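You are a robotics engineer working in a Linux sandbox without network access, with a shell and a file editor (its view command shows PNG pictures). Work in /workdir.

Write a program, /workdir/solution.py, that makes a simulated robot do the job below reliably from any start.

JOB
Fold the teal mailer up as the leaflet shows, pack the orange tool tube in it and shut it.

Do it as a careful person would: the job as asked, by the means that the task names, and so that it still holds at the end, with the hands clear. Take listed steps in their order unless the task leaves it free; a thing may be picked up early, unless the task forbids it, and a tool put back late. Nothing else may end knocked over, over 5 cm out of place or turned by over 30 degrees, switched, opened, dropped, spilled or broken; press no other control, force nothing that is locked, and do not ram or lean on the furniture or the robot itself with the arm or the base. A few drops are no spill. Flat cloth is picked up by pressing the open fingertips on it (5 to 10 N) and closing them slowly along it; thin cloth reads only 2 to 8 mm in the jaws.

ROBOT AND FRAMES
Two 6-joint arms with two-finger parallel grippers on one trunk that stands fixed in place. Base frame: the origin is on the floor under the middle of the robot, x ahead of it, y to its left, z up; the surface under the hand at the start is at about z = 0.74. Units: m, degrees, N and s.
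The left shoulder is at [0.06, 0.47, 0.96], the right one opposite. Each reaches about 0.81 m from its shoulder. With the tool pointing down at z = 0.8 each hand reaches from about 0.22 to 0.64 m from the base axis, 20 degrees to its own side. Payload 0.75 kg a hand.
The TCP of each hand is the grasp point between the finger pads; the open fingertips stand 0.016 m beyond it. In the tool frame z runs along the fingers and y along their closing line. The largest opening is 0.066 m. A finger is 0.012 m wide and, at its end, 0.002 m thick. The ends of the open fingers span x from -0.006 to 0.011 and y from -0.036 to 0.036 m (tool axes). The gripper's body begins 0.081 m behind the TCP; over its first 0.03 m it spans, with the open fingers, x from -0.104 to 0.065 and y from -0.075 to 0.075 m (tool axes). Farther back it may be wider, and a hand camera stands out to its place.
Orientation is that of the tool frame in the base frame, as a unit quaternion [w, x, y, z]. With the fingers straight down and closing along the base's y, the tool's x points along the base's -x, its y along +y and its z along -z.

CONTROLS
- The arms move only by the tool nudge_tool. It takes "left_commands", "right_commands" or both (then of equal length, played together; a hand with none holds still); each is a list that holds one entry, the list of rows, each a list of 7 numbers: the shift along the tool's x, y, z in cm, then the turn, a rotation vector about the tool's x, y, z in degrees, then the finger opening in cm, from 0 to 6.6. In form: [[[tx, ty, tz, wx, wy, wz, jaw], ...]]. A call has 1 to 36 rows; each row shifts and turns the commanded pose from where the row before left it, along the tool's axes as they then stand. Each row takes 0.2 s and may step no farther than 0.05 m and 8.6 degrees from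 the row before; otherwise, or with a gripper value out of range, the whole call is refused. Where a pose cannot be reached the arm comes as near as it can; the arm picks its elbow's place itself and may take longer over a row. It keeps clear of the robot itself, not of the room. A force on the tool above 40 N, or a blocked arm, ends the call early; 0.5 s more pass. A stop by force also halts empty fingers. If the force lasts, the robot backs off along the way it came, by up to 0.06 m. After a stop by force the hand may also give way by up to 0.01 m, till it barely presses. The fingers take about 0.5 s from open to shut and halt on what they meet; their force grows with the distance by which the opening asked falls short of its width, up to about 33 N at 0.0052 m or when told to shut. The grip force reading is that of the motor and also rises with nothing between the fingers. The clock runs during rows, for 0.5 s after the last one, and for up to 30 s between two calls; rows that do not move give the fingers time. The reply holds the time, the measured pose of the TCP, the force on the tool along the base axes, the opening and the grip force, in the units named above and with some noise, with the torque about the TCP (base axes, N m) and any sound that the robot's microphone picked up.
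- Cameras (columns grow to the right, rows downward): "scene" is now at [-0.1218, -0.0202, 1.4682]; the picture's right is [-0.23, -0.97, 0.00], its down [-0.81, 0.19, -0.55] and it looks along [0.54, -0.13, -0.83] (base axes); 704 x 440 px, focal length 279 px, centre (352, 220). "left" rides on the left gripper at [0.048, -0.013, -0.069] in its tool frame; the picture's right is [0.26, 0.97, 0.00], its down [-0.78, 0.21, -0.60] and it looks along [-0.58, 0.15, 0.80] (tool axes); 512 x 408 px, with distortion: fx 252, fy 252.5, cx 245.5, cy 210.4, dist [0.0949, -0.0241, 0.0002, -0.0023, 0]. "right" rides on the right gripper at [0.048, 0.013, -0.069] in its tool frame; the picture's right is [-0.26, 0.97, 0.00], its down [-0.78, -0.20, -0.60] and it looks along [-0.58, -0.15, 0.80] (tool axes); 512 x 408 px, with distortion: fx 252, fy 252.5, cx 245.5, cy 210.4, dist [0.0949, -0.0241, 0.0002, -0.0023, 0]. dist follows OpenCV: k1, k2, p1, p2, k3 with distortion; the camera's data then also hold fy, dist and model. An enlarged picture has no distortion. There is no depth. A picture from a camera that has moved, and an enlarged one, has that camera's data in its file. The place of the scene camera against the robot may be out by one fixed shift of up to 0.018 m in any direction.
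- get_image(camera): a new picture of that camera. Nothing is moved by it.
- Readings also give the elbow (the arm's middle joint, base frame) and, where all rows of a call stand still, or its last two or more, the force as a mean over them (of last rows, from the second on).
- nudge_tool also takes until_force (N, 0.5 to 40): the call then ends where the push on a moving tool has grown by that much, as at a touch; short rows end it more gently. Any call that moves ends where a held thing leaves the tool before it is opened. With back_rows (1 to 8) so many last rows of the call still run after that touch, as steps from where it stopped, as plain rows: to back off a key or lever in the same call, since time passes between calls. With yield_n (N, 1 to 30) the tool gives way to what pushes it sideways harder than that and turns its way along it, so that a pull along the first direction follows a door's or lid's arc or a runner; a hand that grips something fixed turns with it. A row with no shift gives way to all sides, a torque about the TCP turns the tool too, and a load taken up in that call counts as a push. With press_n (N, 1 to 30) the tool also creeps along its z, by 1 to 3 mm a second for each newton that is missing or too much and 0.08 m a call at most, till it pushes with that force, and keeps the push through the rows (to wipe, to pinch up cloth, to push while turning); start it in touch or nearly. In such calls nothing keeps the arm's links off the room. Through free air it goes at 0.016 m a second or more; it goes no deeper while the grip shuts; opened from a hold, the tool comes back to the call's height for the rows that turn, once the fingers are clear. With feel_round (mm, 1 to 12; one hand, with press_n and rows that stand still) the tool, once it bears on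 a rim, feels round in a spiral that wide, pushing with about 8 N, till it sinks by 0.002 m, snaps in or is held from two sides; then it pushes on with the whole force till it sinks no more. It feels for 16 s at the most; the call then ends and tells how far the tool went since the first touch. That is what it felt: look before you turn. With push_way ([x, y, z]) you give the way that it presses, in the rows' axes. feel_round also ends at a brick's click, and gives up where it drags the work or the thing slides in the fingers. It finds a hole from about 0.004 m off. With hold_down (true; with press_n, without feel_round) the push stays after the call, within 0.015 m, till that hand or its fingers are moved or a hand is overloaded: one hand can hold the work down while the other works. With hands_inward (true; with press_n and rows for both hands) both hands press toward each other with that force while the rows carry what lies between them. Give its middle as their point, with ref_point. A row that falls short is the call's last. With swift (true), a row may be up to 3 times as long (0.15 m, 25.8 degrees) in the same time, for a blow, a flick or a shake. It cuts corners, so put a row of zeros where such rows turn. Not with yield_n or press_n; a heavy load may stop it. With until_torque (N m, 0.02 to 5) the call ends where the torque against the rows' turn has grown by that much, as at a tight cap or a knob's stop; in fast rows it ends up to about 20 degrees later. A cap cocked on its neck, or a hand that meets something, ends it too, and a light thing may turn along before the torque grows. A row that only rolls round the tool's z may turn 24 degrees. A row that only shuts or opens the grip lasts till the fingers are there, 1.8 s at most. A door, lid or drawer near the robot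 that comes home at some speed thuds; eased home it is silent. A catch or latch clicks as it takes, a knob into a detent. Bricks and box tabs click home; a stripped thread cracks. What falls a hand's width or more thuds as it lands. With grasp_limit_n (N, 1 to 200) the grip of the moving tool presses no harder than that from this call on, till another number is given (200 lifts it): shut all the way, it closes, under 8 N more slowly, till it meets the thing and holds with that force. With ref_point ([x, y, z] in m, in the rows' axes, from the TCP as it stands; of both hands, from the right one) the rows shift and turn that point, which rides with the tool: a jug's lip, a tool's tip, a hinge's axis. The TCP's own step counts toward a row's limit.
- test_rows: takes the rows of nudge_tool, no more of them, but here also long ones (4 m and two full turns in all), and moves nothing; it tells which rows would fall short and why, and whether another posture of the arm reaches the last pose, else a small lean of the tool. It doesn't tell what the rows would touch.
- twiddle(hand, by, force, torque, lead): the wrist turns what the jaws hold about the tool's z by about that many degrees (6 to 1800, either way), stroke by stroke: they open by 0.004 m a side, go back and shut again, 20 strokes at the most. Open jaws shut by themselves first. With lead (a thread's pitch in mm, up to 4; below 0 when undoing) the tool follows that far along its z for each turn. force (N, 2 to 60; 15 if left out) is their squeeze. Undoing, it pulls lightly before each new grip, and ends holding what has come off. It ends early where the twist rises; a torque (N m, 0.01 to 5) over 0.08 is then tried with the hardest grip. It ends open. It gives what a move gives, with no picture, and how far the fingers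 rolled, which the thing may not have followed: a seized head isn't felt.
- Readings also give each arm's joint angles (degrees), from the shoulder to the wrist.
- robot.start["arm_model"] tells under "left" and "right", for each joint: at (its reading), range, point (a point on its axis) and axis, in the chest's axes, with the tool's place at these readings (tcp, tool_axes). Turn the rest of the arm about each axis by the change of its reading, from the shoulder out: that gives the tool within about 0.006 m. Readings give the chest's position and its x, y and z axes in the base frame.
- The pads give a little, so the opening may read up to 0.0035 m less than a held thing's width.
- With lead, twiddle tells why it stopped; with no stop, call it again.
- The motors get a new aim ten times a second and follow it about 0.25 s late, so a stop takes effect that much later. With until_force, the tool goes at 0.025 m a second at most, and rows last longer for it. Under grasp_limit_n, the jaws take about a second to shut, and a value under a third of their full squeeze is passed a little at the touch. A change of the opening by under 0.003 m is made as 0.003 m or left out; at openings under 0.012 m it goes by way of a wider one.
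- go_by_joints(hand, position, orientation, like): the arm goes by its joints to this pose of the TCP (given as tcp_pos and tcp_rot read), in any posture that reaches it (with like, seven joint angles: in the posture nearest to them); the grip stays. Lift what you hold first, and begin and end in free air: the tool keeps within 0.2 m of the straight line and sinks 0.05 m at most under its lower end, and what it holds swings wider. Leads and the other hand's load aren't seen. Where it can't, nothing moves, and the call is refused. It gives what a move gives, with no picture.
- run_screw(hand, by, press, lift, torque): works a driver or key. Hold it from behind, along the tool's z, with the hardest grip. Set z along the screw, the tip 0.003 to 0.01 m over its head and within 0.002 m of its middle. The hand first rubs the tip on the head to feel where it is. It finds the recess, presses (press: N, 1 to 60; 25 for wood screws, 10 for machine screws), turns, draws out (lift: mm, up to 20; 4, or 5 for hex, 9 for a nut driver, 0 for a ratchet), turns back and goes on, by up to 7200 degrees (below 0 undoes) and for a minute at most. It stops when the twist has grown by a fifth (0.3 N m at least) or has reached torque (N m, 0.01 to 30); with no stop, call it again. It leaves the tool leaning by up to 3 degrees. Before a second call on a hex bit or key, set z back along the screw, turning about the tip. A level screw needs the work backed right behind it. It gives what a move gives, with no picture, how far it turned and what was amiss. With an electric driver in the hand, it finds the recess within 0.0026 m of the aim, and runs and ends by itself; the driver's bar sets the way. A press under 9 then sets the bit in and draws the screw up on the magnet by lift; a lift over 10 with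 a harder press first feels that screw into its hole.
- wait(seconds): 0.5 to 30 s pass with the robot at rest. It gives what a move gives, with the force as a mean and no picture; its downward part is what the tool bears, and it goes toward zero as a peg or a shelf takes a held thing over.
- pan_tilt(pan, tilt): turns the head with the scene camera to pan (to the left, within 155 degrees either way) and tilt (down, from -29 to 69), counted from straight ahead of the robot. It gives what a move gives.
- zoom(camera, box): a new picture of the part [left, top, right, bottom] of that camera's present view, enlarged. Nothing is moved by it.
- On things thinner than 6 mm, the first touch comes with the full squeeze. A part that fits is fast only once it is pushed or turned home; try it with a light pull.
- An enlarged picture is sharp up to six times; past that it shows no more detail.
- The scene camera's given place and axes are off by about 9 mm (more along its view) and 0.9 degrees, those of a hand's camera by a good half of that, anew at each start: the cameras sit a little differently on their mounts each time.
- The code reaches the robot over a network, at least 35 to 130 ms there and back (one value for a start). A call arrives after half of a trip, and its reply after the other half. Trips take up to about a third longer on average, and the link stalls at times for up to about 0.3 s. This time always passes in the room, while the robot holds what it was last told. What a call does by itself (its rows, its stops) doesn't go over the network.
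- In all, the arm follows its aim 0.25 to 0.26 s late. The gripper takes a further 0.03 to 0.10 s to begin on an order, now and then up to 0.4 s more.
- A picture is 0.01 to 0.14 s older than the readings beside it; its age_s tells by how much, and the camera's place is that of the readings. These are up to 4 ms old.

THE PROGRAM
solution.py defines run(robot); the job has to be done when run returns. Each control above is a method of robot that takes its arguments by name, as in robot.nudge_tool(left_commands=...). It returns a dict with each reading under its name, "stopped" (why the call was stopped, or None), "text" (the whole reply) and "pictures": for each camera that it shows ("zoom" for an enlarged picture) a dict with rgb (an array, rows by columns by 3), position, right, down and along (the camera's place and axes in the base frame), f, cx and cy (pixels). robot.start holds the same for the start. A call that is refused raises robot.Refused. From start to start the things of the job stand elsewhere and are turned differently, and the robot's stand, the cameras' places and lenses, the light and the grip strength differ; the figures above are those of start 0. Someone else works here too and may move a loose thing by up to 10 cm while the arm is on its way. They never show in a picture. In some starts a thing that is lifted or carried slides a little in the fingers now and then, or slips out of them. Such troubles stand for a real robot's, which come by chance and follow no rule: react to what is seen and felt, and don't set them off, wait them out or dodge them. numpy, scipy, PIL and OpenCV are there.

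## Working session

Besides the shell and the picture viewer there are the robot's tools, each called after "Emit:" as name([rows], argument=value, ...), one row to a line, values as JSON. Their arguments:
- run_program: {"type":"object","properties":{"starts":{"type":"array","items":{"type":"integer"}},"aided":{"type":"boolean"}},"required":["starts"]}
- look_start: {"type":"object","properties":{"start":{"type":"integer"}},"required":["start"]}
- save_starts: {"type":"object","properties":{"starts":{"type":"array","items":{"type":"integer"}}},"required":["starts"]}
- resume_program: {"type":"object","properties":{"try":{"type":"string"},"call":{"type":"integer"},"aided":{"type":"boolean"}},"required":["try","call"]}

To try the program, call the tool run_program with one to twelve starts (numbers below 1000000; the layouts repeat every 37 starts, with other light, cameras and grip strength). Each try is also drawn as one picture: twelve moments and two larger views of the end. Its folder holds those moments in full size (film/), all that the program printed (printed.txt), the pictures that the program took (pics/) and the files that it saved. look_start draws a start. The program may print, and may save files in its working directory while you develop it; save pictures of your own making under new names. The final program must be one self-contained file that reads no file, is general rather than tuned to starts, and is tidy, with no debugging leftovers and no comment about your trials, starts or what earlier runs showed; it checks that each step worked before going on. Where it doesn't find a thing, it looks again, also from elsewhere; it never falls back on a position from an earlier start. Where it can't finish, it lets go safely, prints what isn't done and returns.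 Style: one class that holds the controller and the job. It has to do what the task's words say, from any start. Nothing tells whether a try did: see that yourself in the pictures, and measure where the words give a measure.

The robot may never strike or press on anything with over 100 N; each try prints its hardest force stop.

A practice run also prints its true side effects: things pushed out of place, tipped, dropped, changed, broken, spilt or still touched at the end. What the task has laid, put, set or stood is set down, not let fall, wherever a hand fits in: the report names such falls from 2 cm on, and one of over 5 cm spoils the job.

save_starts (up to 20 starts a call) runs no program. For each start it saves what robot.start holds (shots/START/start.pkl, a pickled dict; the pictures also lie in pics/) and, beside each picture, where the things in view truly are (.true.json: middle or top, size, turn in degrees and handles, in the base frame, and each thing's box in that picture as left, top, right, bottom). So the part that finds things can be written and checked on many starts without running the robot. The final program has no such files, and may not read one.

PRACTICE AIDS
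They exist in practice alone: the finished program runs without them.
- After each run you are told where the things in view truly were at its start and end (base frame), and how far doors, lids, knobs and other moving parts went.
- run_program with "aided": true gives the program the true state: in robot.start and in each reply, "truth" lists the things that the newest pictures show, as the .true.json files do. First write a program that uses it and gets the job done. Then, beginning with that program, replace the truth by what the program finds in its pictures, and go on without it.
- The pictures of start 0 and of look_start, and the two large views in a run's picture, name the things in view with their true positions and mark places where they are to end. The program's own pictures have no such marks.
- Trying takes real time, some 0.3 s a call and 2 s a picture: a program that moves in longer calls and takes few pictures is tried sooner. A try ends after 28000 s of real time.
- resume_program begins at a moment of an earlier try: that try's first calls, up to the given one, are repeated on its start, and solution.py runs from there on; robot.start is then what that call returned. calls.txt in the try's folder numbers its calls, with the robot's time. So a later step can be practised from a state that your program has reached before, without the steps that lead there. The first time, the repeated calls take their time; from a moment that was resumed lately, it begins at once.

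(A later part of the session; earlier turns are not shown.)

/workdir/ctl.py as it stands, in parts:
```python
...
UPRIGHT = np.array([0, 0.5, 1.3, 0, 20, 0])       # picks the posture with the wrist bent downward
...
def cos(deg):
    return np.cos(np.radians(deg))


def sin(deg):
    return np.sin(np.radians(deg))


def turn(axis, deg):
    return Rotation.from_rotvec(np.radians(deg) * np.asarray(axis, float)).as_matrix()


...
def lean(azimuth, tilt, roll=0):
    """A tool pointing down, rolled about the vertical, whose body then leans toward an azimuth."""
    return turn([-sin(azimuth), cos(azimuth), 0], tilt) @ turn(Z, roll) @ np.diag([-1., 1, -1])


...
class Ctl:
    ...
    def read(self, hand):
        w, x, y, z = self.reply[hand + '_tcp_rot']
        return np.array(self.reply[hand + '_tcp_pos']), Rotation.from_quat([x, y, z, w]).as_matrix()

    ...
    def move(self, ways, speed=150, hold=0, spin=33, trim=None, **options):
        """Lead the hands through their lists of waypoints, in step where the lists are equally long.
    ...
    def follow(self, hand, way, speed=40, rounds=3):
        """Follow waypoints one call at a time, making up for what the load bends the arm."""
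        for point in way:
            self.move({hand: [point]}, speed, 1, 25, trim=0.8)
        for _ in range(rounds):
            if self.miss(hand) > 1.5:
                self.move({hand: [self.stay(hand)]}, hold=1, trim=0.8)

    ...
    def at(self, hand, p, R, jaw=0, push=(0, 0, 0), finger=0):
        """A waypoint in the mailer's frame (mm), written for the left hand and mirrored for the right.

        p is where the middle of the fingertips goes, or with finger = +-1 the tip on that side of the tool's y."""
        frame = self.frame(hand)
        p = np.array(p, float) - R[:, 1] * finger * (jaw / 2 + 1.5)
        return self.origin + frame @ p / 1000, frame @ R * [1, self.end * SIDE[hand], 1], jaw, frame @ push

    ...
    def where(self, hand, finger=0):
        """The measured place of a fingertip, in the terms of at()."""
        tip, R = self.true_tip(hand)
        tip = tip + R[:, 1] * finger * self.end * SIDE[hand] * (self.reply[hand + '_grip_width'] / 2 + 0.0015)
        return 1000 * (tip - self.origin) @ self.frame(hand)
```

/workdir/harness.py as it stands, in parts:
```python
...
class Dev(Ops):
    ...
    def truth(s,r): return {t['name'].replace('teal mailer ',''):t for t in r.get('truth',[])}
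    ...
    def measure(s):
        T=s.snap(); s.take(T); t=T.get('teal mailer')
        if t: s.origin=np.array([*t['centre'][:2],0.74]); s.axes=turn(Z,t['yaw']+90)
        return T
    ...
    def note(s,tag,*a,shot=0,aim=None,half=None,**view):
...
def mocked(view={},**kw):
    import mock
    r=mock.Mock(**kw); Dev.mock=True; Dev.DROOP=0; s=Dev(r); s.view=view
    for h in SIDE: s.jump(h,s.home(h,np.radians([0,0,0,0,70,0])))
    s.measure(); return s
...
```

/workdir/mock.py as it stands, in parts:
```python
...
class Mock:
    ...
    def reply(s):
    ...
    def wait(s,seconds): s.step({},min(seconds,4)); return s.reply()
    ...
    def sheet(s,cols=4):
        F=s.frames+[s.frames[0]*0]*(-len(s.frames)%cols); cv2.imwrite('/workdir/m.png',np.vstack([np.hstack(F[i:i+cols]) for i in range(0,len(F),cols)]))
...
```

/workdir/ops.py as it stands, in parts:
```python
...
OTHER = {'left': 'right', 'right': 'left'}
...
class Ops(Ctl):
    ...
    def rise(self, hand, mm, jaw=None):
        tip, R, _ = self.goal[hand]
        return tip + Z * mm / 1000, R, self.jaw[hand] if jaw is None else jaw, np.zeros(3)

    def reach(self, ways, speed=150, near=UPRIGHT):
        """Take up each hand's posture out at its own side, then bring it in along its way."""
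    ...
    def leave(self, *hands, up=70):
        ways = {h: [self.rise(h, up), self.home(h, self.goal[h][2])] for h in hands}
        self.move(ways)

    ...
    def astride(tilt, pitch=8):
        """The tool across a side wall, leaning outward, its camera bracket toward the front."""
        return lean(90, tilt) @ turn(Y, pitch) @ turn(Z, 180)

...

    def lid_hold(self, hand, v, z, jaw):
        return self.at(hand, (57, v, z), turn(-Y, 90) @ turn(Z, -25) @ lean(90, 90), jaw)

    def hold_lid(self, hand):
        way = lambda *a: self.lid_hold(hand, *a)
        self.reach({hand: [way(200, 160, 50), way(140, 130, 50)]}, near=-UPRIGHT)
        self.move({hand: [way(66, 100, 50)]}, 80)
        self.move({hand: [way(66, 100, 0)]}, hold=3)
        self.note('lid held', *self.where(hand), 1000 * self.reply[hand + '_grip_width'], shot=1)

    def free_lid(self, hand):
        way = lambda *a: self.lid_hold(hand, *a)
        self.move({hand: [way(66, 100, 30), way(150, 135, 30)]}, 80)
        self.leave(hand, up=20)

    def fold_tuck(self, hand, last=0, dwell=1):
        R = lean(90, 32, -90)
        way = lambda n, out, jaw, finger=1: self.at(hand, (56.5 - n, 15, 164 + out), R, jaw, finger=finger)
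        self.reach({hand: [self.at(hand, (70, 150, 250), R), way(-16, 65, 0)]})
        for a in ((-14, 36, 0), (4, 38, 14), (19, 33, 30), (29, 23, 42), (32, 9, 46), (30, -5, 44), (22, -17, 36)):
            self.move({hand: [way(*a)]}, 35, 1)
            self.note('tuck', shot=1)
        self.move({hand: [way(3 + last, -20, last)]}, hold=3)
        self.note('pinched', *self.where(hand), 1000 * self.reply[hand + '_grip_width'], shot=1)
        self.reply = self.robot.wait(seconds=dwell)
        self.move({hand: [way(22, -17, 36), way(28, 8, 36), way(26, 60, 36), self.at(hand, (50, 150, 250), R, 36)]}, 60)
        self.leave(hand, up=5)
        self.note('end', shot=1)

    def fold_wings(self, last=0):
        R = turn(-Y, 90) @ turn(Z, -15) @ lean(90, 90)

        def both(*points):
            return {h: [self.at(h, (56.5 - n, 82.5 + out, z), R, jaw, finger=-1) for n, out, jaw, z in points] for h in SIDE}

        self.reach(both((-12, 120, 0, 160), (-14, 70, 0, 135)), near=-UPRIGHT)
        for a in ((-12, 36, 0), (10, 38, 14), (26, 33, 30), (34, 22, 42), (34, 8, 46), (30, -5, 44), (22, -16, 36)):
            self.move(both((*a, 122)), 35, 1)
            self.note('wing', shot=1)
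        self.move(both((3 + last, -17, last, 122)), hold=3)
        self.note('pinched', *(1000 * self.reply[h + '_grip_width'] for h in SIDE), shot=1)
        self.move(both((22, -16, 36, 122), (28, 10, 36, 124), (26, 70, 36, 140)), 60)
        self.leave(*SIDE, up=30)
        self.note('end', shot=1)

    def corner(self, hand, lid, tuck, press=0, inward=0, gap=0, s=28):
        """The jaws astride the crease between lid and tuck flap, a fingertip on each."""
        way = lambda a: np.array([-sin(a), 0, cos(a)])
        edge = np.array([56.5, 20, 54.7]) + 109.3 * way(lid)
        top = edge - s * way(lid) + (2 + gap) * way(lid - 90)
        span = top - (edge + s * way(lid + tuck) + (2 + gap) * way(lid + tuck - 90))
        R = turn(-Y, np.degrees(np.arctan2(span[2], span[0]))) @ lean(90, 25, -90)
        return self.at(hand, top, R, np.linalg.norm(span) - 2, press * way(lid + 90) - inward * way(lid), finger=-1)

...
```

```bash
cd /workdir
python - <<'E'
s=open('ops.py').read()
i=s.index("    def lid_hold")
s=s[:i]+'''    def hold_lid(self, hand):
        """Grip the upright lid at its top from above and press the box down through it."""
        R = lean(90, 30, -90)
        way = lambda v, z, jaw, push=0: self.at(hand, (57, v, z), R, jaw, -push * Z)
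        self.reach({hand: [way(140, 250, 50), way(20, 232, 50)]})
        self.move({hand: [way(-15, 167, 50)]}, 80)
        self.move({hand: [way(-15, 167, 0)]}, hold=3)
        self.move({hand: [way(-15, 167, 0, 14)]}, hold=1)
        self.note('lid held', *self.where(hand), 1000 * self.reply[hand + '_grip_width'], shot=1)

    def free_lid(self, hand):
        R = lean(90, 30, -90)
        way = lambda v, z, jaw: self.at(hand, (57, v, z), R, jaw)
        self.move({hand: [way(-15, 167, 0), way(-15, 167, 30), way(20, 232, 30), way(140, 250, 30)]}, 80)
        self.leave(hand, up=1)

    def fold_wing(self, hand, dwell=1):
        R = turn(-Y, 90) @ turn(Z, -15) @ lean(90, 90)
        way = lambda n, out, jaw, z=122, push=(0, 0, 0): self.at(hand, (56.5 - n, 82.5 + out, z), R, jaw, push, finger=-1)
        self.reach({hand: [way(-12, 120, 0, 160), way(-14, 70, 0, 135)]}, near=-UPRIGHT)
        for a in ((-12, 34, 0), (8, 34, 14), (22, 28, 30), (30, 17, 42), (31, 4, 46), (28, -8, 44), (21, -16, 36)):
            self.move({hand: [way(*a)]}, 35, 1)
            self.note('wing', shot=1)
        self.move({hand: [way(3, -18, 0, push=(0, -3, 0))]}, hold=3)
        self.note('pinched', 1000 * self.reply[hand + '_grip_width'], shot=1)
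        self.reply = self.robot.wait(seconds=dwell)
        self.move({hand: [way(22, -18, 36), way(28, 10, 36, 124), way(26, 70, 36, 140)]}, 60)
        self.leave(hand, up=30)
        self.note('end', shot=1)

    def fold_tuck(self, hand, top=140):
        """Bend the tuck flap over in the jaws, then press it on with the outer one; the push goes down the lid."""
        along = lambda a: np.array([-sin(a), 0, cos(a)])

        def way(tuck, lid, tool, jaw, push=0, gap=0, r=33):
            p = 109.3 * along(lid) + r * along(lid + tuck) + (2 + gap) * along(lid + tuck - 90)
            R = turn(-Y, tool) @ lean(90, 32, -90)
            return self.at(hand, p + [56.5, 10, 54.7], R, jaw, -push * p / np.linalg.norm(p), finger=-1)

        self.reach({hand: [self.at(hand, (50, 150, 250), lean(90, 32, -90), 40), way(0, 0, 0, 40, gap=18, r=68)]})
        self.move({hand: [way(0, 0, 0, 40, gap=18)]}, 80)
        self.move({hand: [way(0, 0, 0, 0, gap=-1)]}, hold=3)
        self.note('grip', 1000 * self.reply[hand + '_grip_width'], shot=1)
        for a in ((15, 2, 22, 0, 3), (40, 0, 45, 0, 8), (70, -3, 62, 0, 9), (85, -5, 62, 14, 9), (110, -7, 62, 20, 10), (top, -7, 62, 20, 11)):
            self.move({hand: [way(*a)]}, 30, 1, 20)
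            self.note('tuck', *a[:2], shot=1)
        self.move({hand: [way(110, -3, 62, 22, 4), way(80, 0, 62, 30), way(75, 0, 62, 40, gap=8), way(75, 0, 62, 40, gap=12, r=80)]}, 40)
        self.note('end', shot=1)

    def corner(self, hand, lid, tuck, press=0, inward=0, gap=0, s=26):
        """The jaws astride the crease between lid and tuck flap, a fingertip on each."""
        way = lambda a: np.array([-sin(a), 0, cos(a)])
        front = np.array([56.5, 15, 54.7]) + 109.3 * way(lid) + s * way(lid + tuck) + (2 + gap) * way(lid + tuck - 90)
        tilt = np.clip(lid + tuck / 2 - 90, -3, 28)
        jaw = (s * sin(tuck) - (2 + gap) * cos(tuck) + 2 + gap) / cos(lid - tilt) - 2
        return self.at(hand, front, turn(-Y, tilt) @ lean(90, 25, -90), jaw, press * way(lid + tuck + 90) - inward * way(lid), finger=1)

    def shut(self, hand, lid=0):
        way = lambda *a, **k: self.corner(hand, *a, **k)
        self.move({hand: [way(lid, 60, gap=20)]}, 80)
        self.move({hand: [way(lid, 85, gap=8)]}, 60)
        self.note('over', shot=1)
        for a in ((lid + 3, 105, 2, 1, 2), (25, 105, 2, 1), (40, 105, 2, 1), (52, 112, 1, 1), (60, 116, 0, 1), (67, 114, 0, 0), (73, 108, 0, 0)):
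            self.move({hand: [way(*a)]}, 35, 1)
            self.note('shut', *a[:2], 1000 * self.reply[hand + '_grip_width'], shot=1)
        R = turn(-Y, 24) @ lean(90, 25, -90)
        for a, force in ((76, 3), (84, 5), (90, 10)):
            self.move({hand: [self.at(hand, np.array([56.5, 15, 54.7]) + turn(-Y, a) @ [2, 0, 82], R, 56, -force * Z, finger=-1)]}, 35, 1)
            self.note('shut', a, shot=1)
        self.move({hand: [self.rise(hand, 1), self.rise(hand, 50)]}, 40)
        self.note('free', shot=1)
        self.leave(hand)
'''
open('ops.py','w').write(s)
E
cat > m1.py <<'E'
from harness import *
s=mocked(dict(az=270,el=10,half=0.2,at=(0.40,0.0,0.87)),x=0.385,y=0,yaw=0,tube=(.375,0,90),built=True); s.robot.m.geom('leaflet').pos[0]=0.595; s.qh='left'
s.truth=lambda r:{k:v for k,v in Dev.truth(s,r).items() if 'wall' not in k and 'ear' not in k}
try:
    for h in('right','left'):
        s.quiet=h=='right'; s.hold_lid(OTHER[h]); s.fold_wing(h); s.free_lid(OTHER[h]); s.measure()
    s.robot.frames=[]; s.fold_tuck('left'); s.measure(); s.shut('left')
except Trouble as e: print(e)
s.robot.frames=s.robot.frames[::2]; s.robot.sheet(5)
E
time python m1.py
```

```text
lid held 58.1 -16.7 161.9 2.7 | l=-1 rlw=80 | M[-1  0  0] 0 t0 lerr[-2  2  3] rerr[ 1  2 -5] T[ 0 -1 17] [L f1|lid 29] [L f-1|lid 31] [L f1|tuck flap 7] [L f-1|tuck flap 9] [R f1|R wing 32] [L cam|tuck flap 1] [lid|R f-1 29] [lid|R f1 12] [R f1|tuck flap 6] [R f-1|tuck flap 6] NEAR [L cam|tuck flap -0] [R cam|tuck flap 3] [-15  -5 112 -28  67  67]
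wing  | l=-1 rlw=80 | M[-1  1  0] 0 t0 lerr[ 0  0 -3] rerr[ 1  2 -7] T[ 0  0 16] [lid|R f1 14] [lid|R f-1 14] [R f1|tuck flap 6] [R f-1|tuck flap 5] NEAR [R cam|tuck flap 1] [-20  38 103  84 -66 -40]
wing  | llw=15 l=-1 rlw=80 | M[-1  1  0] 0 t0 lerr[2 1 1] rerr[ 0  2 -8] T[ 1 -1 15] [lid|R f1 15] [lid|R f-1 15] [R f1|tuck flap 1] [R f-1|tuck flap 2] [L f-1|L wing 2] NEAR [R cam|tuck flap 0] [-20  37 106  83 -66 -38]
wing  | llw=31 l=-1 rlw=80 | M[-1  0  0] 0 t0 lerr[5 4 2] rerr[-1  2 -8] T[ 1  2 16] [lid|R f1 16] [lid|R f-1 16] [L f-1|L wing 3] [R cam|tuck flap 5] NEAR [R cam|tuck flap -0] [-21  37 107  82 -65 -37]
wing  | llw=51 l=-1 rlw=80 | M[-1  0  0] 1 t0 lerr[6 5 0] rerr[ 0  2 -9] T[ 0  4 19] [lid|R f1 15] [lid|R f-1 15] [R cam|tuck flap 5] [L f-1|L wing 5] NEAR [R cam|tuck flap -0] [-23  37 107  81 -64 -37]
wing  | llw=77 l=-1 rlw=80 | M[-1 -1  0] 1 t0 lerr[ 3  5 -1] rerr[  1   1 -10] T[-1  7 19] [lid|R f1 16] [lid|R f-1 16] [L f-1|L wing 7] NEAR [R cam|tuck flap 0] [-25  38 105  80 -63 -38]
wing  | llw=98 l=2 rlw=80 | M[-1 -2  3] 1 t3 lerr[ 3  6 -2] rerr[  2   0 -10] T[-1  8 18] [lid|R f1 15] [lid|R f-1 16] [L f-1|L wing 9] NEAR [R cam|tuck flap 1] [-26  38 103  79 -62 -39]
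wing  | llw=110 l=10 rlw=80 tf=-2 | M[ 1 -4  9] -0 t9 lerr[ 2  6 -4] rerr[  6  -3 -11] T[ 0  8 17] [lid|R f1 26] [lid|R f-1 30] [L f-1|L wing 9] NEAR [R cam|tuck flap -0] [-27  39 102  79 -62 -40]
pinched 8.2 | llw=145 l=3 rlw=80 | M[ 0 -5  4] -1 t4 lerr[ 5  6 -4] rerr[  6  -5 -12] T[-1  7 18] [L f1|lid 29] [lid|R f1 28] [lid|R f-1 27] [L f-1|L wing 29] NEAR [R cam|tuck flap -0] [-27  39 101  79 -62 -40]
end  | llw=80 l=-2 rlw=80 | M[ 1 -6  0] 0 t0 rerr[  4  -4 -15] T[ 0 -2 14] [L f1|lid 29] [lid|R f1 29] [lid|R f-1 28] [L f-1|L wing 32] NEAR [R cam|tuck flap 1] [-15  -5 112  87 -69 -38]
grip -2.6 | llw=80 l=2 rlw=80 tf=1 | M[-1  0  0] 0 t0 lerr[ 0 -1  5] rerr[-2 -2  2] T[0 0 1] [lid|R f1 15] [lid|R f-1 15] NEAR [R cam|tuck flap -0] [-42  35  64 -27  61  57]
tuck 15.0 2.0 | llw=80 l=9 rlw=80 tf=3 | M[-1  0  0] 0 t0 rerr[-2 -2  3] T[0 0 1] [L f-1|tuck flap 2] [floor|tube 1] [-49  24  85 -11  33  54]
tuck 40.0 0.0 | llw=80 l=8 rlw=80 tf=27 | M[-1  0  0] 0 t0 lerr[-1  0  7] rerr[-3 -2  3] T[-2  0  8] [L f-1|tuck flap 11] [-57  21 101  62  14  -9]
tuck 70.0 -3.0 | llw=80 l=20 rlw=81 tf=76 | M[ 0  0 12] -0 t12 lerr[ -4   0 -10] rerr[-3 -2  3] T[-2 -1  7] [L f-1|tuck flap 10] [L wing|L top 3] [R wing|R top 2] [-61  24 108 123  29 -63]
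tuck 85.0 -5.0 | llw=82 l=25 rlw=82 tf=82 | M[ 2  0 16] -0 t16 lerr[-1  0 -8] rerr[-3 -2  3] T[-2  0 10] [L f-1|tuck flap 4] [L wing|L top 1] [R wing|R top 1] [L inner|L wing 2] [R inner|R wing 2] [-60  25 108 124  28 -64]
tuck 110.0 -7.0 | llw=82 l=26 rlw=82 tf=87 | M[ 3  0 19] -0 t19 lerr[3 0 4] rerr[-3 -2  3] T[-1  1 14] [L f-1|tuck flap 13] [L wing|L top 1] [L inner|L wing 4] [R wing|R top 1] [R inner|R wing 4] [-60  26 107 127  29 -67]
tuck 140.0 -7.0 | llw=82 l=26 rlw=82 tf=107 | M[ 4  0 22] -0 t23 lerr[ 7  0 12] rerr[-3 -2  3] T[-1  1 18] [L f-1|tuck flap 17] [L wing|L top 1] [L inner|L wing 7] [R wing|R top 1] [R inner|R wing 7] [-59  29 107 131  29 -71]
end  | llw=80 l=13 rlw=80 tf=55 | M[-1  0  0] -0 t0 rerr[-3 -2  3] T[0 0 1] [L f-1|tuck flap 12] [L inner|L wing 5] [R inner|R wing 5] [-66  17 111 110  30 -52]
over  | llw=80 l=13 rlw=80 tf=55 | M[-1  0  0] 0 t0 lerr[0 0 3] rerr[-3 -2  3] T[0 0 1]  [-47  33  70 -22  62  51]
shut 3.0 105.0 28.1 | llw=80 l=21 rlw=81 tf=71 | M[0 0 4] 0 t4 lerr[ 0 -1  3] rerr[-3 -2  3] T[-4  4 16] [floor|tube 1] [L f-1|tuck flap 3] [L f1|tuck flap 11] [L wing|L top 5] [-47  33  73 -22  59  52]
shut 25.0 105.0 29.5 | llw=82 l=26 rlw=83 tf=63 | M[-1  0  0] 0 t0 lerr[12 -1 17] rerr[-3 -2  3] T[ 3 -1  9] [L f1|tuck flap 8] [L f-1|tuck flap 1] [L wing|L top 3] [R wing|R top 3] [L inner|L wing 21] [R inner|R wing 21] [-50  30  83 -23  52  51]
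shut 40.0 105.0 33.5 | llw=83 l=27 rlw=83 tf=75 | M[-1  0  0] 0 t0 lerr[26 -2 34] rerr[-3 -2  3] T[ 6  1 16] [L front ear|L outer 1] [R front ear|R outer 1] [L f1|tuck flap 15] [L wing|L top 2] [L inner|L wing 44] [R wing|R top 1] [R inner|R wing 44] [L back ear|L outer 1] [R back ear|R outer 1] [L back ear|L inner 1] [R back ear|R inner 1] [L front ear|L inner 1] [R front ear|R inner 1] [-54  27  92 -19  41  49]
shut 52.0 112.0 30.6 | llw=83 l=26 rlw=83 tf=101 | M[ 0 -1  0] 1 t0 lerr[ 9 -6 31] rerr[-3 -2  3] T[-1  2 10] [floor|tube 2] [L front ear|L outer 1] [L front ear|L inner 1] [R front ear|R outer 1] [R front ear|R inner 1] [L f1|tuck flap 15] [L wing|L top 2] [L inner|L wing 49] [R wing|R top 2] [R inner|R wing 49] [L back ear|L outer 1] [L back ear|L inner 1] [R back ear|R outer 1] [R back ear|R inner 1] [-61  26 102   5  22  30]
shut 60.0 116.0 28.9 | llw=80 l=13 rlw=80 tf=55 | M[ 2 -1  0] 0 t0 lerr[ 0  2 -4] rerr[-3 -2  3] T[0 0 2]  NEAR [L rail|tuck flap 5] [-65  27 107  48  16 -11]
shut 67.0 114.0 32.2 | llw=80 l=13 rlw=80 tf=55 | M[ 2 -1  0] 0 t0 lerr[-1  1 -3] rerr[-3 -2  3] T[0 0 1]  [-65  29 108  55  15 -19]
shut 73.0 108.0 36.7 | llw=80 l=13 rlw=80 tf=55 | M[ 2 -1  0] 0 t0 lerr[-1  1 -3] rerr[-3 -2  3] T[0 0 1]  NEAR [L rail|deck 8] [-66  30 108  62  14 -27]
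shut 76.0 | llw=80 l=4 rlw=80 tf=54 | M[ 2 -1  8] -0 t8 lerr[ -3   3 -10] rerr[-3 -2  3] T[0 0 2]  NEAR [L rail|tuck flap -0] [-56  30  97  12  20  30]
shut 84.0 | llw=80 l=4 rlw=80 tf=54 | M[2 0 5] -0 t5 lerr[ -5   5 -14] rerr[-3 -2  3] T[0 0 2] [L rail|tuck flap 1] NEAR [L rail|tuck flap -0] [-56  31  97  13  18  28]
shut 90.0 | llw=80 l=2 rlw=80 tf=49 | M[3 0 0] -1 t0 lerr[ -6   7 -19] rerr[-3 -2  3] T[0 2 4] [floor|tube 1] [L rail|tuck flap 1] [front|L f-1 7] NEAR [L rail|tuck flap -0] [-56  32  98  14  17  27]
free  | llw=80 l=1 rlw=80 tf=46 | M[28 50 59] 7 t17 rerr[-3 -2  3] T[0 0 0] [front|L f-1 1] [L rail|tuck flap 1] NEAR [L rail|tuck flap -0] [-56  27  96  10  24  31]
real	0m9.827s
user	0m9.829s
sys	0m0.073s
```

```bash
cd /workdir && python - <<'E'
s=open('ops.py').read()
s=s.replace('''        R = lean(90, 30, -90)
        way = lambda v, z, jaw, push=0: self.at(hand, (57, v, z), R, jaw, -push * Z)''','''        R = lean(90, 30, 90)
        way = lambda v, z, jaw, push=0, u=57: self.at(hand, (u, v, z), R, jaw, -push * Z)''')
s=s.replace("[way(-15, 167, 0, 14)]","[way(-15, 167, 0, 4, 66), way(-15, 166, 0, 13, 70)]")
s=s.replace('''        R = lean(90, 30, -90)
        way = lambda v, z, jaw: self''','''        R = lean(90, 30, 90)
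        way = lambda v, z, jaw: self''')
s=s.replace('''        for a in ((-12, 34, 0), (8, 34, 14), (22, 28, 30), (30, 17, 42), (31, 4, 46), (28, -8, 44), (21, -16, 36)):
            self.move({hand: [way(*a)]}, 35, 1)''','''        for n, out, jaw, push in ((-18, 34, 0, 0), (2, 34, 14, 0), (16, 28, 30, 2), (24, 17, 42, 3), (25, 4, 46, 4), (22, -10, 44, 5), (15, -20, 36, 5)):
            self.move({hand: [way(n, out, jaw, push=(0, -push, 0))]}, 35, 1)''')
s=s.replace("way(3, -18, 0, push=(0, -3, 0))","way(-5, -24, 0, push=(0, -3, 0))").replace("[way(22, -18, 36), way(28, 10, 36, 124), way(26, 70, 36, 140)]","[way(14, -22, 36), way(22, 10, 40, 124), way(20, 70, 40, 140)]").replace("[way(-12, 120, 0, 160), way(-14, 70, 0, 135)]","[way(-18, 120, 0, 160), way(-20, 70, 0, 135)]")
s=s.replace("-push * p / np.linalg.norm(p), finger=-1)","-push * p / np.linalg.norm(p), finger=1)").replace("- inward * way(lid), finger=1)","- inward * way(lid), finger=-1)").replace("R, 56, -force * Z, finger=-1)","R, 56, -force * Z, finger=1)")
s=s.replace('''    def fold_tuck(self''','''    def hold_side(self, hand):
        """Grip a finished side wall near the front and press the box down by it."""
        way = lambda v, z, jaw, push=0: self.at(hand, (-28, v, z), self.astride(25, 10), jaw, -push * Z)
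        self.reach({hand: [way(180, 130, 36), way(108, 75, 36)]}, near=-UPRIGHT)
        self.move({hand: [way(90, 40, 36)]}, 60)
        self.move({hand: [way(90, 40, 0)]}, hold=3)
        self.move({hand: [way(90, 40, 0, 12)]}, hold=1)
        self.note('side held', *self.where(hand), 1000 * self.reply[hand + '_grip_width'], shot=1)

    def free_side(self, hand):
        way = lambda v, z, jaw: self.at(hand, (-28, v, z), self.astride(25, 10), jaw)
        self.move({hand: [way(90, 40, 0), way(90, 40, 32), way(108, 75, 32), way(180, 130, 32)]}, 80)
        self.leave(hand, up=1)

    def fold_tuck(self''')
open('ops.py','w').write(s)
E
sed -i "s/s.fold_tuck('left'); s.measure()/s.hold_side('right'); s.fold_tuck('left'); s.free_side('right'); s.measure()/" m1.py; sed -i "s/s.fold_wing(h)/s.fold_wing(h,4)/" m1.py
python m1.py | cut -c1-210
```

```text
lid held 67.9 -16.6 161.4 2.7 | l=-6 rlw=99 tf=1 | M[0 0 0] 0 t0 lerr[-3  2  3] rerr[-2  2 -5] T[ 0  1 15] [floor|tube 1] [L f1|lid 33] [L f-1|lid 27] [L f1|tuck flap 9] [L f-1|tuck flap 9] [R f1|R wing 26] [li
wing  | l=-2 rlw=99 | M[0 0 3] 1 t4 lerr[ 0  0 -3] rerr[-1  1 -8] T[-1  1 16] [lid|R f1 27] [lid|R f-1 30] [R f1|tuck flap 8] [R f-1|tuck flap 5] [-19  40 100  85 -66 -42]
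wing  | llw=17 l=-3 rlw=99 | M[0 0 2] 1 t2 lerr[2 1 1] rerr[-2  1 -8] T[-1  0 15] [lid|R f1 19] [lid|R f-1 32] [R f1|tuck flap 9] [L f-1|L wing 1] [-20  38 103  83 -66 -40]
wing  | llw=36 l=-4 rlw=99 | M[ 0 -1  1] 1 t1 lerr[3 2 3] rerr[-2  1 -9] T[-1  1 15] [lid|R f1 13] [lid|R f-1 32] [R f1|tuck flap 6] [L f-1|L wing 3] [-21  38 104  82 -65 -39]
wing  | llw=60 l=-2 rlw=99 | M[ 1 -1  3] 2 t3 lerr[4 1 2] rerr[-2  1 -9] T[ 0  6 18] [lid|R f1 19] [lid|R f-1 30] [R f1|tuck flap 9] [L f-1|L wing 5] NEAR [R rail|tuck flap 8] [-23  38 104  81 -64 -39]
wing  | llw=85 l=1 rlw=99 | M[ 1 -2  5] 2 t5 rerr[ -1   1 -10] T[ 0  7 18] [lid|R f1 13] [lid|R f-1 16] [R f1|tuck flap 6] [L f-1|L wing 7] NEAR [R rail|tuck flap 8] [-24  39 102  80 -63 -40]
wing  | llw=108 l=3 rlw=99 | M[ 1 -3  7] 2 t7 rerr[  1  -1 -10] T[ 0  8 17] [lid|R f1 14] [lid|R f-1 15] [R f1|tuck flap 5] [L f-1|L wing 8] NEAR [R rail|tuck flap 7] [-26  40 100  79 -62 -41]
wing  | llw=120 l=9 rlw=99 | M[ 2 -7 12] 2 t12 rerr[  4  -4 -12] T[ 0  7 16] [lid|R f1 22] [lid|R f-1 28] [R f1|tuck flap 8] [L f-1|L wing 8] NEAR [R rail|tuck flap 7] [-27  41  98  79 -61 -42]
pinched 3.3 | llw=177 l=9 rlw=99 | M[ 3 -8 11] 2 t12 lerr[ 7  3 -2] rerr[  3  -5 -12] T[ 0  2 16] [L f1|lid 31] [lid|R f1 15] [lid|R f-1 17] [R f1|tuck flap 4] [L f-1|L wing 24] NEAR [R rail|tuck flap 7] [-27  
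end  | llw=99 l=2 rlw=99 | M[ 2 -8  7] 1 t7 rerr[  3  -5 -16] T[-1 -2 13] [floor|tube 1] [L f1|lid 29] [L f-1|lid 1] [lid|R f1 27] [lid|R f-1 29] [L f1|L wing 1] [L f-1|L wing 14] [R f1|tuck flap 8] NEAR [R rai
side held -27.5 90.1 35.5 8.8 | llw=99 rlw=99 | M[-1  8 40] 1 t25 lerr[-2  1  9] rerr[ 0  0 -4] T[-1 -3 14] [lid|R f1 15] [lid|R f-1 16] [R f1|tuck flap 2] [floor|tube 1] [R back ear|R outer 2] [R front ear|R o
grip 2.7 | llw=179 l=-1 rlw=99 | M[ 0  8 39] -0 t25 lerr[ 2 -2  5] rerr[-1  2 -9] T[ 1  5 16] [R inner|tube 1] [R front ear|R outer 3] [R front ear|R inner 5] [R back ear|R outer 3] [R back ear|R inner 5] [R f1
tuck 15.0 2.0 | llw=174 l=5 rlw=99 tf=1 | M[-5  9 39] 2 t25 lerr[4 3 6] rerr[ -3   3 -10] T[ 1  4 14] [R front ear|R outer 3] [R front ear|R inner 6] [L f1|lid 32] [L f-1|lid 4] [L f-1|L wing 32] [R back ear|R 
tuck 40.0 0.0 | llw=177 l=8 rlw=99 tf=4 | M[-6  8 37] 4 t23 lerr[ 8  7 12] rerr[ -4   2 -11] T[-3  7 22] [R front ear|R outer 3] [R front ear|R inner 6] [L f1|lid 36] [L f-1|L wing 35] [R f-1|R wing 17] [R back
tuck 70.0 -3.0 | llw=179 l=11 rlw=100 tf=8 | M[-5  6 37] 3 t23 lerr[11  4 26] rerr[ -5   1 -12] T[-7 13 36] [R front ear|R outer 2] [R front ear|R inner 5] [L f1|lid 39] [L f-1|lid 34] [L f1|tuck flap 16] [L f-
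tuck 85.0 -5.0 | llw=178 l=11 rlw=100 tf=7 | M[-2  6 37] 2 t23 lerr[15  4 40] rerr[ -5   1 -13] T[-8 15 41] [R front ear|R outer 2] [R front ear|R inner 6] [L f1|lid 35] [L f-1|lid 9] [L f1|tuck flap 16] [L f-1
tuck 110.0 -7.0 | llw=179 l=11 rlw=97 tf=6 | M[ 3  7 36] -0 t22 lerr[22  6 54] rerr[ -5   3 -11] T[-9 20 46] [R front ear|R outer 3] [R front ear|R inner 7] [L f1|lid 41] [L f-1|lid 14] [L f1|tuck flap 17] [L f
tuck 140.0 -7.0 | llw=173 l=14 rlw=97 tf=7 | M[13  0 35] -4 t20 lerr[27  4 65] rerr[ -2   0 -13] T[-10  24  51] [R front ear|R outer 3] [R front ear|R inner 7] [L f1|lid 44] [L f-1|lid 15] [L f1|tuck flap 13] [
end  | llw=122 l=17 rlw=97 | M[-28  -7  34] 19 t22 lerr[13  7 15] rerr[-10 -14 -29] T[-1 -4  9] [L f1|lid 36] [L f1|tuck flap 27] [L f-1|L wing 22] [R wing|R rail 17] [R f1|R outer 43] [R f-1|R inner 56] [floor
the left hand cannot reach [ 0.454 -0.052  0.935]
```

```bash
cd /workdir && python - <<'E'
s=open('ops.py').read()
i=s.index("    def hold_side"); j=s.index("    def fold_tuck")
s=s[:i]+'''    def hold_side(self, hand):
        """Press the box down by the top of a finished side wall."""
        way = lambda v, z, push=0: self.at(hand, (-25, v, z), lean(165, 18, -90), 0, -push * Z)
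        self.reach({hand: [way(180, 130), way(90, 75)]})
        self.move({hand: [way(90, 57), way(90, 57, 14)]}, 30, 2)
        self.note('side held', *self.where(hand), shot=1)

'''+s[j:]
s=s.replace("way(-15, 166, 0, 13, 70)","way(-15, 166, 0, 9, 70)").replace("[56.5, 10, 54.7]","[56.5, 20, 54.7]")
open('ops.py','w').write(s)
E
sed -i "s/s.free_side('right')/s.let_go('right')/" m1.py
python m1.py | cut -c1-230
```

```text
lid held 67.5 -16.6 161.6 2.7 | l=-6 rlw=99 tf=1 | M[0 0 0] 0 t0 lerr[-3  2  2] rerr[-2  2 -4] T[-1  0 12] [floor|tube 1] [L f1|lid 31] [L f-1|lid 27] [L f1|tuck flap 9] [L f-1|tuck flap 9] [R f1|R wing 24] [lid|R f-1 31] [lid|R f
wing  | l=-2 rlw=99 | M[0 0 3] 1 t4 lerr[ 0  0 -3] rerr[-1  2 -7] T[-1  0 12] [lid|R f1 21] [lid|R f-1 28] [R f1|tuck flap 9] [R f-1|tuck flap 5] [-19  40 100  85 -66 -42]
wing  | llw=17 l=-3 rlw=99 | M[ 0 -1  2] 1 t2 lerr[2 1 1] rerr[-2  2 -7] T[-1  0 11] [lid|R f1 19] [lid|R f-1 31] [R f1|tuck flap 9] [R f-1|tuck flap 2] [L f-1|L wing 1] [-20  39 103  84 -66 -40]
wing  | llw=35 l=-4 rlw=99 | M[ 1 -1  1] 2 t1 lerr[3 2 3] rerr[-3  2 -7] T[-1  1 12] [lid|R f1 10] [lid|R f-1 31] [R f1|tuck flap 5] [L f-1|L wing 3] [-21  38 104  83 -66 -39]
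wing  | llw=59 l=-2 rlw=99 | M[ 2 -2  2] 2 t2 lerr[4 2 2] rerr[-2  2 -8] T[-1  6 15] [floor|tube 1] [lid|R f1 12] [lid|R f-1 29] [R f1|tuck flap 5] [L f-1|L wing 6] [-22  38 103  82 -65 -39]
wing  | llw=84 rlw=99 | M[ 2 -3  4] 2 t4 rerr[ 0  1 -8] T[-1  6 15] [lid|R f1 11] [lid|R f-1 16] [R f1|tuck flap 5] [L f-1|L wing 7] [-24  39 102  81 -63 -40]
wing  | llw=106 l=3 rlw=99 | M[ 2 -5  7] 2 t7 rerr[ 2 -1 -9] T[-1  7 14] [lid|R f1 12] [lid|R f-1 16] [R f1|tuck flap 5] [L f-1|L wing 8] [-25  40 100  80 -62 -41]
wing  | llw=119 l=7 rlw=99 | M[ 4 -8 10] 2 t11 rerr[ 5 -4 -9] T[ 0  7 14] [lid|R f1 17] [lid|R f-1 27] [R f1|tuck flap 6] [L f-1|L wing 8] [-26  41  98  80 -61 -42]
pinched 3.5 | llw=176 l=7 rlw=99 | M[ 4 -8  9] 2 t10 lerr[ 7  3 -2] rerr[  4  -5 -10] T[-1  1 14] [L f1|lid 31] [lid|R f1 15] [lid|R f-1 17] [R f1|tuck flap 5] [L f-1|L wing 26] [-27  41  97  80 -61 -43]
end  | llw=99 rlw=99 | M[ 5 -9  4] 2 t5 rerr[  3  -4 -12] T[ 0 -2 11] [L f1|lid 31] [lid|R f1 15] [lid|R f-1 29] [L f-1|L wing 15] [R f1|tuck flap 6] NEAR [R rail|tuck flap 6] [-15  -5 112  88 -69 -40]
side held -25.4 89.9 56.9 | llw=99 rlw=99 | M[-1  0  0] -0 t0 lerr[-2  1  9] T[-2 -2 25] [floor|tube 2] [lid|R f1 15] [lid|R f-1 15] [R back ear|R outer 1] [R front ear|R outer 1] [R f-1|R outer 18] [R f-1|R top 6] NEAR [R rail|tu
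grip 2.3 | llw=99 rlw=99 | M[0 1 0] -0 t0 lerr[ 0 -1 -5] T[-1  0 26] [R f-1|R outer 18] [R f-1|R top 6] [L f1|tuck flap 17] [L f-1|tuck flap 17] [-41  36  62 -27  62  58]
tuck 15.0 2.0 | llw=99 l=4 rlw=99 tf=14 | M[0 1 0] -0 t0 lerr[-5  0 -5] T[ 0 -2 25] [L f1|tuck flap 27] [L f-1|tuck flap 28] [R back ear|R outer 1] [R f-1|R outer 17] [R f-1|R top 6] [-47  25  85 -14  34  58]
tuck 40.0 0.0 | llw=99 l=4 rlw=99 tf=38 | M[0 1 0] -0 t0 lerr[-5  0 -5] T[-1 -1 29] [L f1|tuck flap 31] [L f-1|tuck flap 30] [R f-1|R outer 17] [R f-1|R top 6] NEAR [L f-1|R d405 24] [R rail|tuck flap 7] [-54  21 101  60  11  -5]
tuck 70.0 -3.0 | llw=99 l=1 rlw=99 tf=62 | M[1 1 0] -0 t0 T[-3 -1 34] [L f1|tuck flap 29] [L f-1|tuck flap 27] [R f-1|R outer 17] [R f-1|R top 6] NEAR [L f-1|R d405 16] [R rail|tuck flap 1] [L rail|R d405 29] [L d405|R d405 10] [L
tuck 85.0 -5.0 | llw=99 l=-1 rlw=99 tf=72 | M[0 1 0] -0 t0 lerr[1 0 3] T[-2 -1 43] [L f1|tuck flap 37] [L f-1|tuck flap 24] [R f-1|R outer 20] [R f-1|R top 7] [R rail|tuck flap 1] [R f1|R outer 2] NEAR [L d405|R d405 3] [L f1|R d4
tuck 110.0 -7.0 | llw=99 l=-3 rlw=99 tf=90 | M[0 1 0] -0 t0 lerr[ 3 -1 10] T[-2 -1 40] [L f1|tuck flap 17] [R rail|tuck flap 2] [R f1|R outer 1] [R f-1|R outer 18] [R f-1|R top 6] NEAR [L rail|R d405 30] [L d405|R d405 -3] [L f1|R
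tuck 140.0 -7.0 | llw=99 l=-9 rlw=99 tf=116 | M[1 1 0] -0 t0 lerr[ 8 -2 17] T[-2  2 45] [L f1|tuck flap 18] [R f-1|R outer 18] [R f-1|R top 6] [L wing|tuck flap 1] [R wing|tuck flap 1] [R f1|R outer 1] NEAR [L rail|R d405 29] [L d
end  | llw=99 rlw=99 tf=59 | M[-1  2  0] -1 t0 T[-2 -1 25] [L f1|tuck flap 13] [R back ear|R outer 1] [R f-1|R outer 18] [R f-1|R top 6] [R rail|tuck flap 4] NEAR [L rail|R d405 29] [L d405|R d405 -14] [L f-1|R d405 5] [L f1|R d40
over  | llw=99 l=-6 rlw=99 tf=59 | M[3 2 0] -2 t0 lerr[-1 -1  4] rerr[2 0 8] T[0 0 2] [floor|tube 1] [R f-1|R outer 13] [R f-1|R top 3] [R rail|tuck flap 1] NEAR [L f1|R d405 8] [L f-1|R d405 5] [R rail|tuck flap -0] [-43  42  54 
shut 3.0 105.0 29.0 | llw=99 l=-6 rlw=99 tf=61 | M[3 2 0] -2 t0 lerr[ 5 -1 17] rerr[2 0 9] T[0 1 8] [L f1|tuck flap 10] [L f-1|tuck flap 4] [-43  41  60 -22  66  54]
shut 25.0 105.0 31.0 | llw=99 l=8 rlw=99 tf=54 | M[3 1 0] -2 t0 lerr[13 -2 35] rerr[ 2  0 10] T[-1  4 17] [L f1|tuck flap 23] [L f-1|tuck flap 11] [-46  36  72 -23  58  54]
shut 40.0 105.0 34.0 | llw=99 l=65 rlw=99 tf=44 | M[12  1 29] -1 t31 lerr[ 8 -2 22] rerr[ 2  0 10] T[-1  1 10] [L f1|tuck flap 26] [L f-1|tuck flap 9] [-49  33  82 -20  47  54]
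shut 52.0 112.0 31.5 | llw=99 l=82 rlw=99 tf=47 | M[15  0 33] -1 t36 lerr[ 5 -3 14] rerr[ 2  0 10] T[-2  2  8] [L f1|tuck flap 16] [L f-1|tuck flap 16] [-55  28  95  -3  26  42]
shut 60.0 116.0 29.9 | llw=99 l=85 rlw=99 tf=51 | M[16 -1 30] -0 t32 lerr[ 1 -5 12] rerr[ 2  0 10] T[-3  1  7] [back|tube 1] [L f1|tuck flap 13] [L f-1|tuck flap 11] [-59  28 102  29  16  13]
shut 67.0 114.0 32.2 | llw=99 l=68 rlw=99 tf=64 | M[42 -2  0] -3 t0 lerr[-3 -2 -1] rerr[ 2  0 10] T[ 0 -1  1] [floor|tube 1] [L f1|tuck flap 4] [-59  29 102  33  15   9]
shut 73.0 108.0 36.7 | llw=99 l=71 rlw=99 tf=65 | M[46 -2  0] -4 t0 lerr[-3 -2 -1] rerr[ 2  0 10] T[ 0 -1  2] [L f1|tuck flap 2] [-59  30 103  37  14   4]
shut 76.0 | llw=99 l=64 rlw=99 tf=65 | M[54 -3  0] -4 t0 rerr[ 2  0 10] T[0 0 3] [floor|tube 1] [L f1|tuck flap 1] [-60  30 103  24  14  15]
shut 84.0 | llw=99 l=46 rlw=99 tf=59 | M[54 -3  0] -4 t0 lerr[ -4   6 -12] rerr[ 2  0 10] T[0 0 1] [L f1|tuck flap 1] [-60  31 104  27  13  11]
shut 90.0 | llw=99 l=46 rlw=99 tf=59 | M[54 -3  0] -4 t0 lerr[ -7  11 -21] rerr[ 2  0 10] T[0 0 1]  [-60  32 104  30  12   8]
free  | llw=99 l=46 rlw=99 tf=59 | M[54 -3  0] -4 t0 lerr[ 0 -1  3] rerr[ 2  0 10] T[0 0 1]  [-60  26 103  19  18  20]
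```

```bash
cd /workdir && python - <<'E'
s=open('ops.py').read()
i=s.index("    def fold_tuck"); j=s.index("    def corner")
s=s[:i]+'''    def fold_tuck(self, hand, last=0, dwell=1):
        """Bend the tuck flap forward in the jaws, then sweep it down with one finger and pinch it to the lid."""
        along = lambda a: np.array([-sin(a), 0, cos(a)])

        def way(tuck, tool, jaw, push=0, gap=0, r=33, finger=1):
            p = 109.3 * Z + r * along(tuck) + (2 + gap) * along(tuck - 90)
            return self.at(hand, p + [56.5, 20, 54.7], turn(-Y, tool) @ lean(90, 32, -90), jaw, -push * p / np.linalg.norm(p), finger)

        self.reach({hand: [self.at(hand, (50, 150, 250), lean(90, 32, -90), 40), way(0, 0, 40, gap=18, r=68)]})
        self.move({hand: [way(0, 0, 40, gap=18)]}, 80)
        self.move({hand: [way(0, 0, 0, gap=-1)]}, hold=3)
        self.note('grip', 1000 * self.reply[hand + '_grip_width'], shot=1)
        for a in ((15, 20, 0, 3), (40, 45, 0, 8), (70, 65, 0, 10), (95, 72, 0, 12)):
            self.move({hand: [way(*a)]}, 30, 1, 20)
            self.note('tuck', a[0], shot=1)
        self.move({hand: [way(55, 55, 0), way(50, 50, 24, gap=9), way(50, 50, 24, gap=9, r=68), way(15, 20, 40, r=70)]}, 50)
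        self.note('bent', shot=1)
        sweep = lambda t, push=0, gap=0, r=38: way(t, 0, max(r * sin(t) + 16, 36), push, gap, r, -1)
        self.move({hand: [sweep(38, gap=6)]}, 60)
        for a in ((60, 3), (80, 7), (100, 10), (120, 11), (138, 10)):
            self.follow(hand, [sweep(*a)], rounds=0)
            self.note('sweep', a[0], shot=1)
        pinch = lambda n, z, jaw: self.at(hand, (56.5 - n, 20, z), lean(90, 32, -90), jaw, finger=-1)
        self.move({hand: [pinch(3 + last, 136, last)]}, hold=3, trim=0)
        self.note('pinched', 1000 * self.reply[hand + '_grip_width'], shot=1)
        self.reply = self.robot.wait(seconds=dwell)
        self.move({hand: [pinch(22, 138, 36), pinch(32, 160, 46), pinch(28, 205, 46)]}, 50)
        self.note('end', shot=1)

'''+s[j:]
s=s.replace("lean(165, 18, -90), 0, -push * Z)","lean(150, 26, 85), 0, -push * Z)").replace("way(90, 57, 14)","way(90, 57, 9)")
open('ops.py','w').write(s)
E
python m1.py | cut -c1-250 | tail -n +11
```

```text
side held -25.1 89.7 57.5 | llw=99 rlw=99 | M[-1  0  0] -0 t0 lerr[-2  1  9] T[-2 -4 21] [floor|tube 2] [lid|R f1 15] [lid|R f-1 15] [R back ear|R outer 2] [R front ear|R outer 2] [R f1|R outer 20] NEAR [R rail|tuck flap 5] [-15  -5 112  88 -69 -40]
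grip 2.3 | llw=99 rlw=99 tf=-1 | M[0 1 0] -0 t0 lerr[ 0 -1 -5] T[ 0 -1 21] [R front ear|R outer 1] [R back ear|R outer 1] [R f1|R outer 19] [L f1|tuck flap 25] [L f-1|tuck flap 24] [-41  36  62 -27  62  58]
tuck 15.0 | llw=99 l=2 rlw=99 tf=14 | M[0 1 0] -0 t0 lerr[-5  0 -5] T[-2 -4 16] [L f1|tuck flap 28] [L f-1|tuck flap 30] [R back ear|R outer 1] [R f1|R outer 18] [-46  26  82 -16  37  59]
tuck 40.0 | llw=99 l=4 rlw=99 tf=38 | M[0 1 0] -0 t0 lerr[-4  0 -5] T[-2 -4 20] [L f1|tuck flap 29] [L f-1|tuck flap 30] [R back ear|R outer 1] [R f1|R outer 18] [-54  21 101  60  11  -5]
tuck 70.0 | llw=99 l=4 rlw=99 tf=63 | M[1 2 0] -0 t0 T[-3 -2 30] [L f1|tuck flap 27] [L f-1|tuck flap 23] [R back ear|R outer 1] [R f1|R outer 18] [-60  25 110 132  32 -69]
tuck 95.0 | llw=99 l=3 rlw=99 tf=75 | M[1 2 0] -0 t0 lerr[3 0 8] T[-1  3 40] [L f1|tuck flap 40] [L f-1|tuck flap 23] [R back ear|R outer 1] [R f1|R outer 19] [-61  29 112 138  42 -74]
bent  | llw=99 rlw=99 tf=38 | M[1 2 0] -1 t0 T[ 0 -2 19] [R front ear|R outer 1] [L f1|tuck flap 29] [L f-1|tuck flap 32] [R back ear|R outer 1] [R f1|R outer 19] [-49  21  85 -12  39  54]
sweep 60.0 | llw=99 rlw=99 tf=38 | M[1 2 0] -1 t0 lerr[1 2 0] T[ 0 -2 19] [R front ear|R outer 1] [R back ear|R outer 1] [R f1|R outer 18] [-41  36  65 -28  60  59]
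sweep 80.0 | llw=99 rlw=99 tf=38 | M[1 2 0] -1 t0 lerr[ 2  5 -3] lF[-1  1  6] T[ 0 -2 19] [R front ear|R outer 1] [R back ear|R outer 1] [R f1|R outer 18] [-41  36  68 -28  58  60]
sweep 100.0 | llw=99 rlw=99 tf=38 | M[1 3 0] -1 t0 lerr[  1   6 -21] lF[-1  1  6] T[ 0 -2 19] [R front ear|R outer 1] [R back ear|R outer 1] [R f1|R outer 18] [-41  36  69 -29  56  62]
sweep 120.0 | llw=99 rlw=99 tf=38 | M[1 3 0] -1 t0 lerr[  1   3 -11] lF[ 3 -3  4] T[ 0 -2 19] [R front ear|R outer 1] [R back ear|R outer 1] [R f1|R outer 18] [-41  37  70 -30  54  63]
sweep 138.0 | llw=99 rlw=99 tf=38 | M[1 3 0] -1 t0 lF[-11   9   1] T[ 0 -3 19] [R front ear|R outer 1] [R back ear|R outer 1] [R f1|R outer 18] NEAR [L rail|tuck flap 8] [-41  39  70 -30  54  64]
pinched 2.5 | llw=99 l=-1 rlw=99 tf=6 | M[-2  5  4] 1 t2 lerr[ 0 -4  9] lF[-7  7 -6] rerr[ 2 -1  0] T[ 0 -4 15] [R front ear|R outer 2] [L f-1|tuck flap 4] [R back ear|R outer 2] [R f1|R outer 20] [L f1|lid 31] [L f-1|lid 26] [R f1|R top 1] NEAR [L r
end  | llw=99 rlw=99 tf=38 | M[-2  5  0] 1 t0 lerr[0 0 4] T[ 0 -2 18] [floor|tube 1] [R front ear|R outer 1] [L f1|lid 31] [L f-1|lid 25] [L f-1|tuck flap 4] [R back ear|R outer 1] [R f1|R outer 17] [R f1|R top 1] NEAR [L rail|tuck flap 7] [-41  35  
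over  | llw=99 l=5 rlw=99 tf=40 | M[0 0 0] 0 t0 lerr[ 0 -1  6] rerr[1 0 3] T[0 0 2] [floor|tube 1] [R f1|R outer 9] [L f-1|tuck flap 1] [-42  40  57 -22  69  52]
shut 3.0 105.0 28.4 | llw=99 l=11 rlw=99 tf=46 | M[-1  0  0] 0 t0 lerr[ 1 -2 13] rerr[2 0 4] T[-1  1  7] [L f-1|tuck flap 6] [-43  39  62 -22  65  53]
shut 25.0 105.0 29.5 | llw=99 l=34 rlw=99 tf=45 | M[0 0 0] 0 t0 lerr[-2 -4 13] rerr[2 0 5] T[-3  0  7] [L f-1|tuck flap 9] [-46  35  74 -23  57  53]
shut 40.0 105.0 32.9 | llw=99 l=52 rlw=99 tf=41 | M[9 1 0] -0 t0 lerr[ 1 -2  7] rerr[2 0 5] T[-3 -1  8] [floor|tube 2] [L f-1|tuck flap 6] [-49  32  83 -20  46  53]
shut 52.0 112.0 30.4 | llw=99 l=64 rlw=99 tf=42 | M[15  1  0] -1 t0 lerr[ 2 -1  6] rerr[2 0 5] T[-2  0  5] [floor|tube 1] [L f-1|tuck flap 4] [-55  28  96  -1  26  39]
shut 60.0 116.0 28.9 | llw=99 l=72 rlw=99 tf=41 | M[17  1  0] -1 t0 lerr[ 1 -1  4] rerr[2 0 5] T[-2  1  4] [L f-1|tuck flap 3] [-59  28 102  32  17   8]
shut 67.0 114.0 32.2 | llw=99 l=77 rlw=99 tf=43 | M[22  1  0] -0 t0 rerr[2 0 5] T[-2 -1  4] [L f-1|tuck flap 3] [-60  29 103  36  15   4]
shut 73.0 108.0 36.7 | llw=99 l=79 rlw=99 tf=45 | M[30  1  0] 1 t0 lerr[-2 -1 -1] rerr[2 0 5] T[ 0 -2  3] [floor|tube 1] [L f-1|tuck flap 2] [L f1|lid 1] [-60  30 103  40  14   0]
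shut 76.0 | llw=99 l=78 rlw=99 tf=38 | M[31  1  9] 1 t9 lerr[ 0 -1  3] rerr[2 0 5] T[ 1 -2  4] [L f1|lid 2] [-60  30 104  27  15  10]
shut 84.0 | llw=99 l=87 rlw=99 tf=32 | M[30  2 11] 1 t11 rerr[2 0 5] T[ 1  1 12] [back|L top 1] [back|R top 1] [L f1|lid 10] [front|tuck flap 3] [-61  31 104  31  13   6]
shut 90.0 | llw=99 l=87 rlw=99 tf=26 | M[31  1  6] 1 t6 lerr[5 0 6] rerr[2 0 5] T[ 2  2 20] [front|tuck flap 7] [back|L top 1] [back|L inner 1] [back|R top 1] [back|R inner 1] [L f1|lid 18] [-61  32 104  34  12   2]
free  | llw=99 l=61 rlw=99 tf=38 | M[29  1 12] 1 t12 lerr[ 1 -2  4] rerr[2 0 5] T[ 0 -1  2] [front|tuck flap 6] [back|L top 2] [back|L inner 1] [back|R top 2] [back|R inner 1] [L f1|lid 14] [-61  26 103  22  19  15]
```

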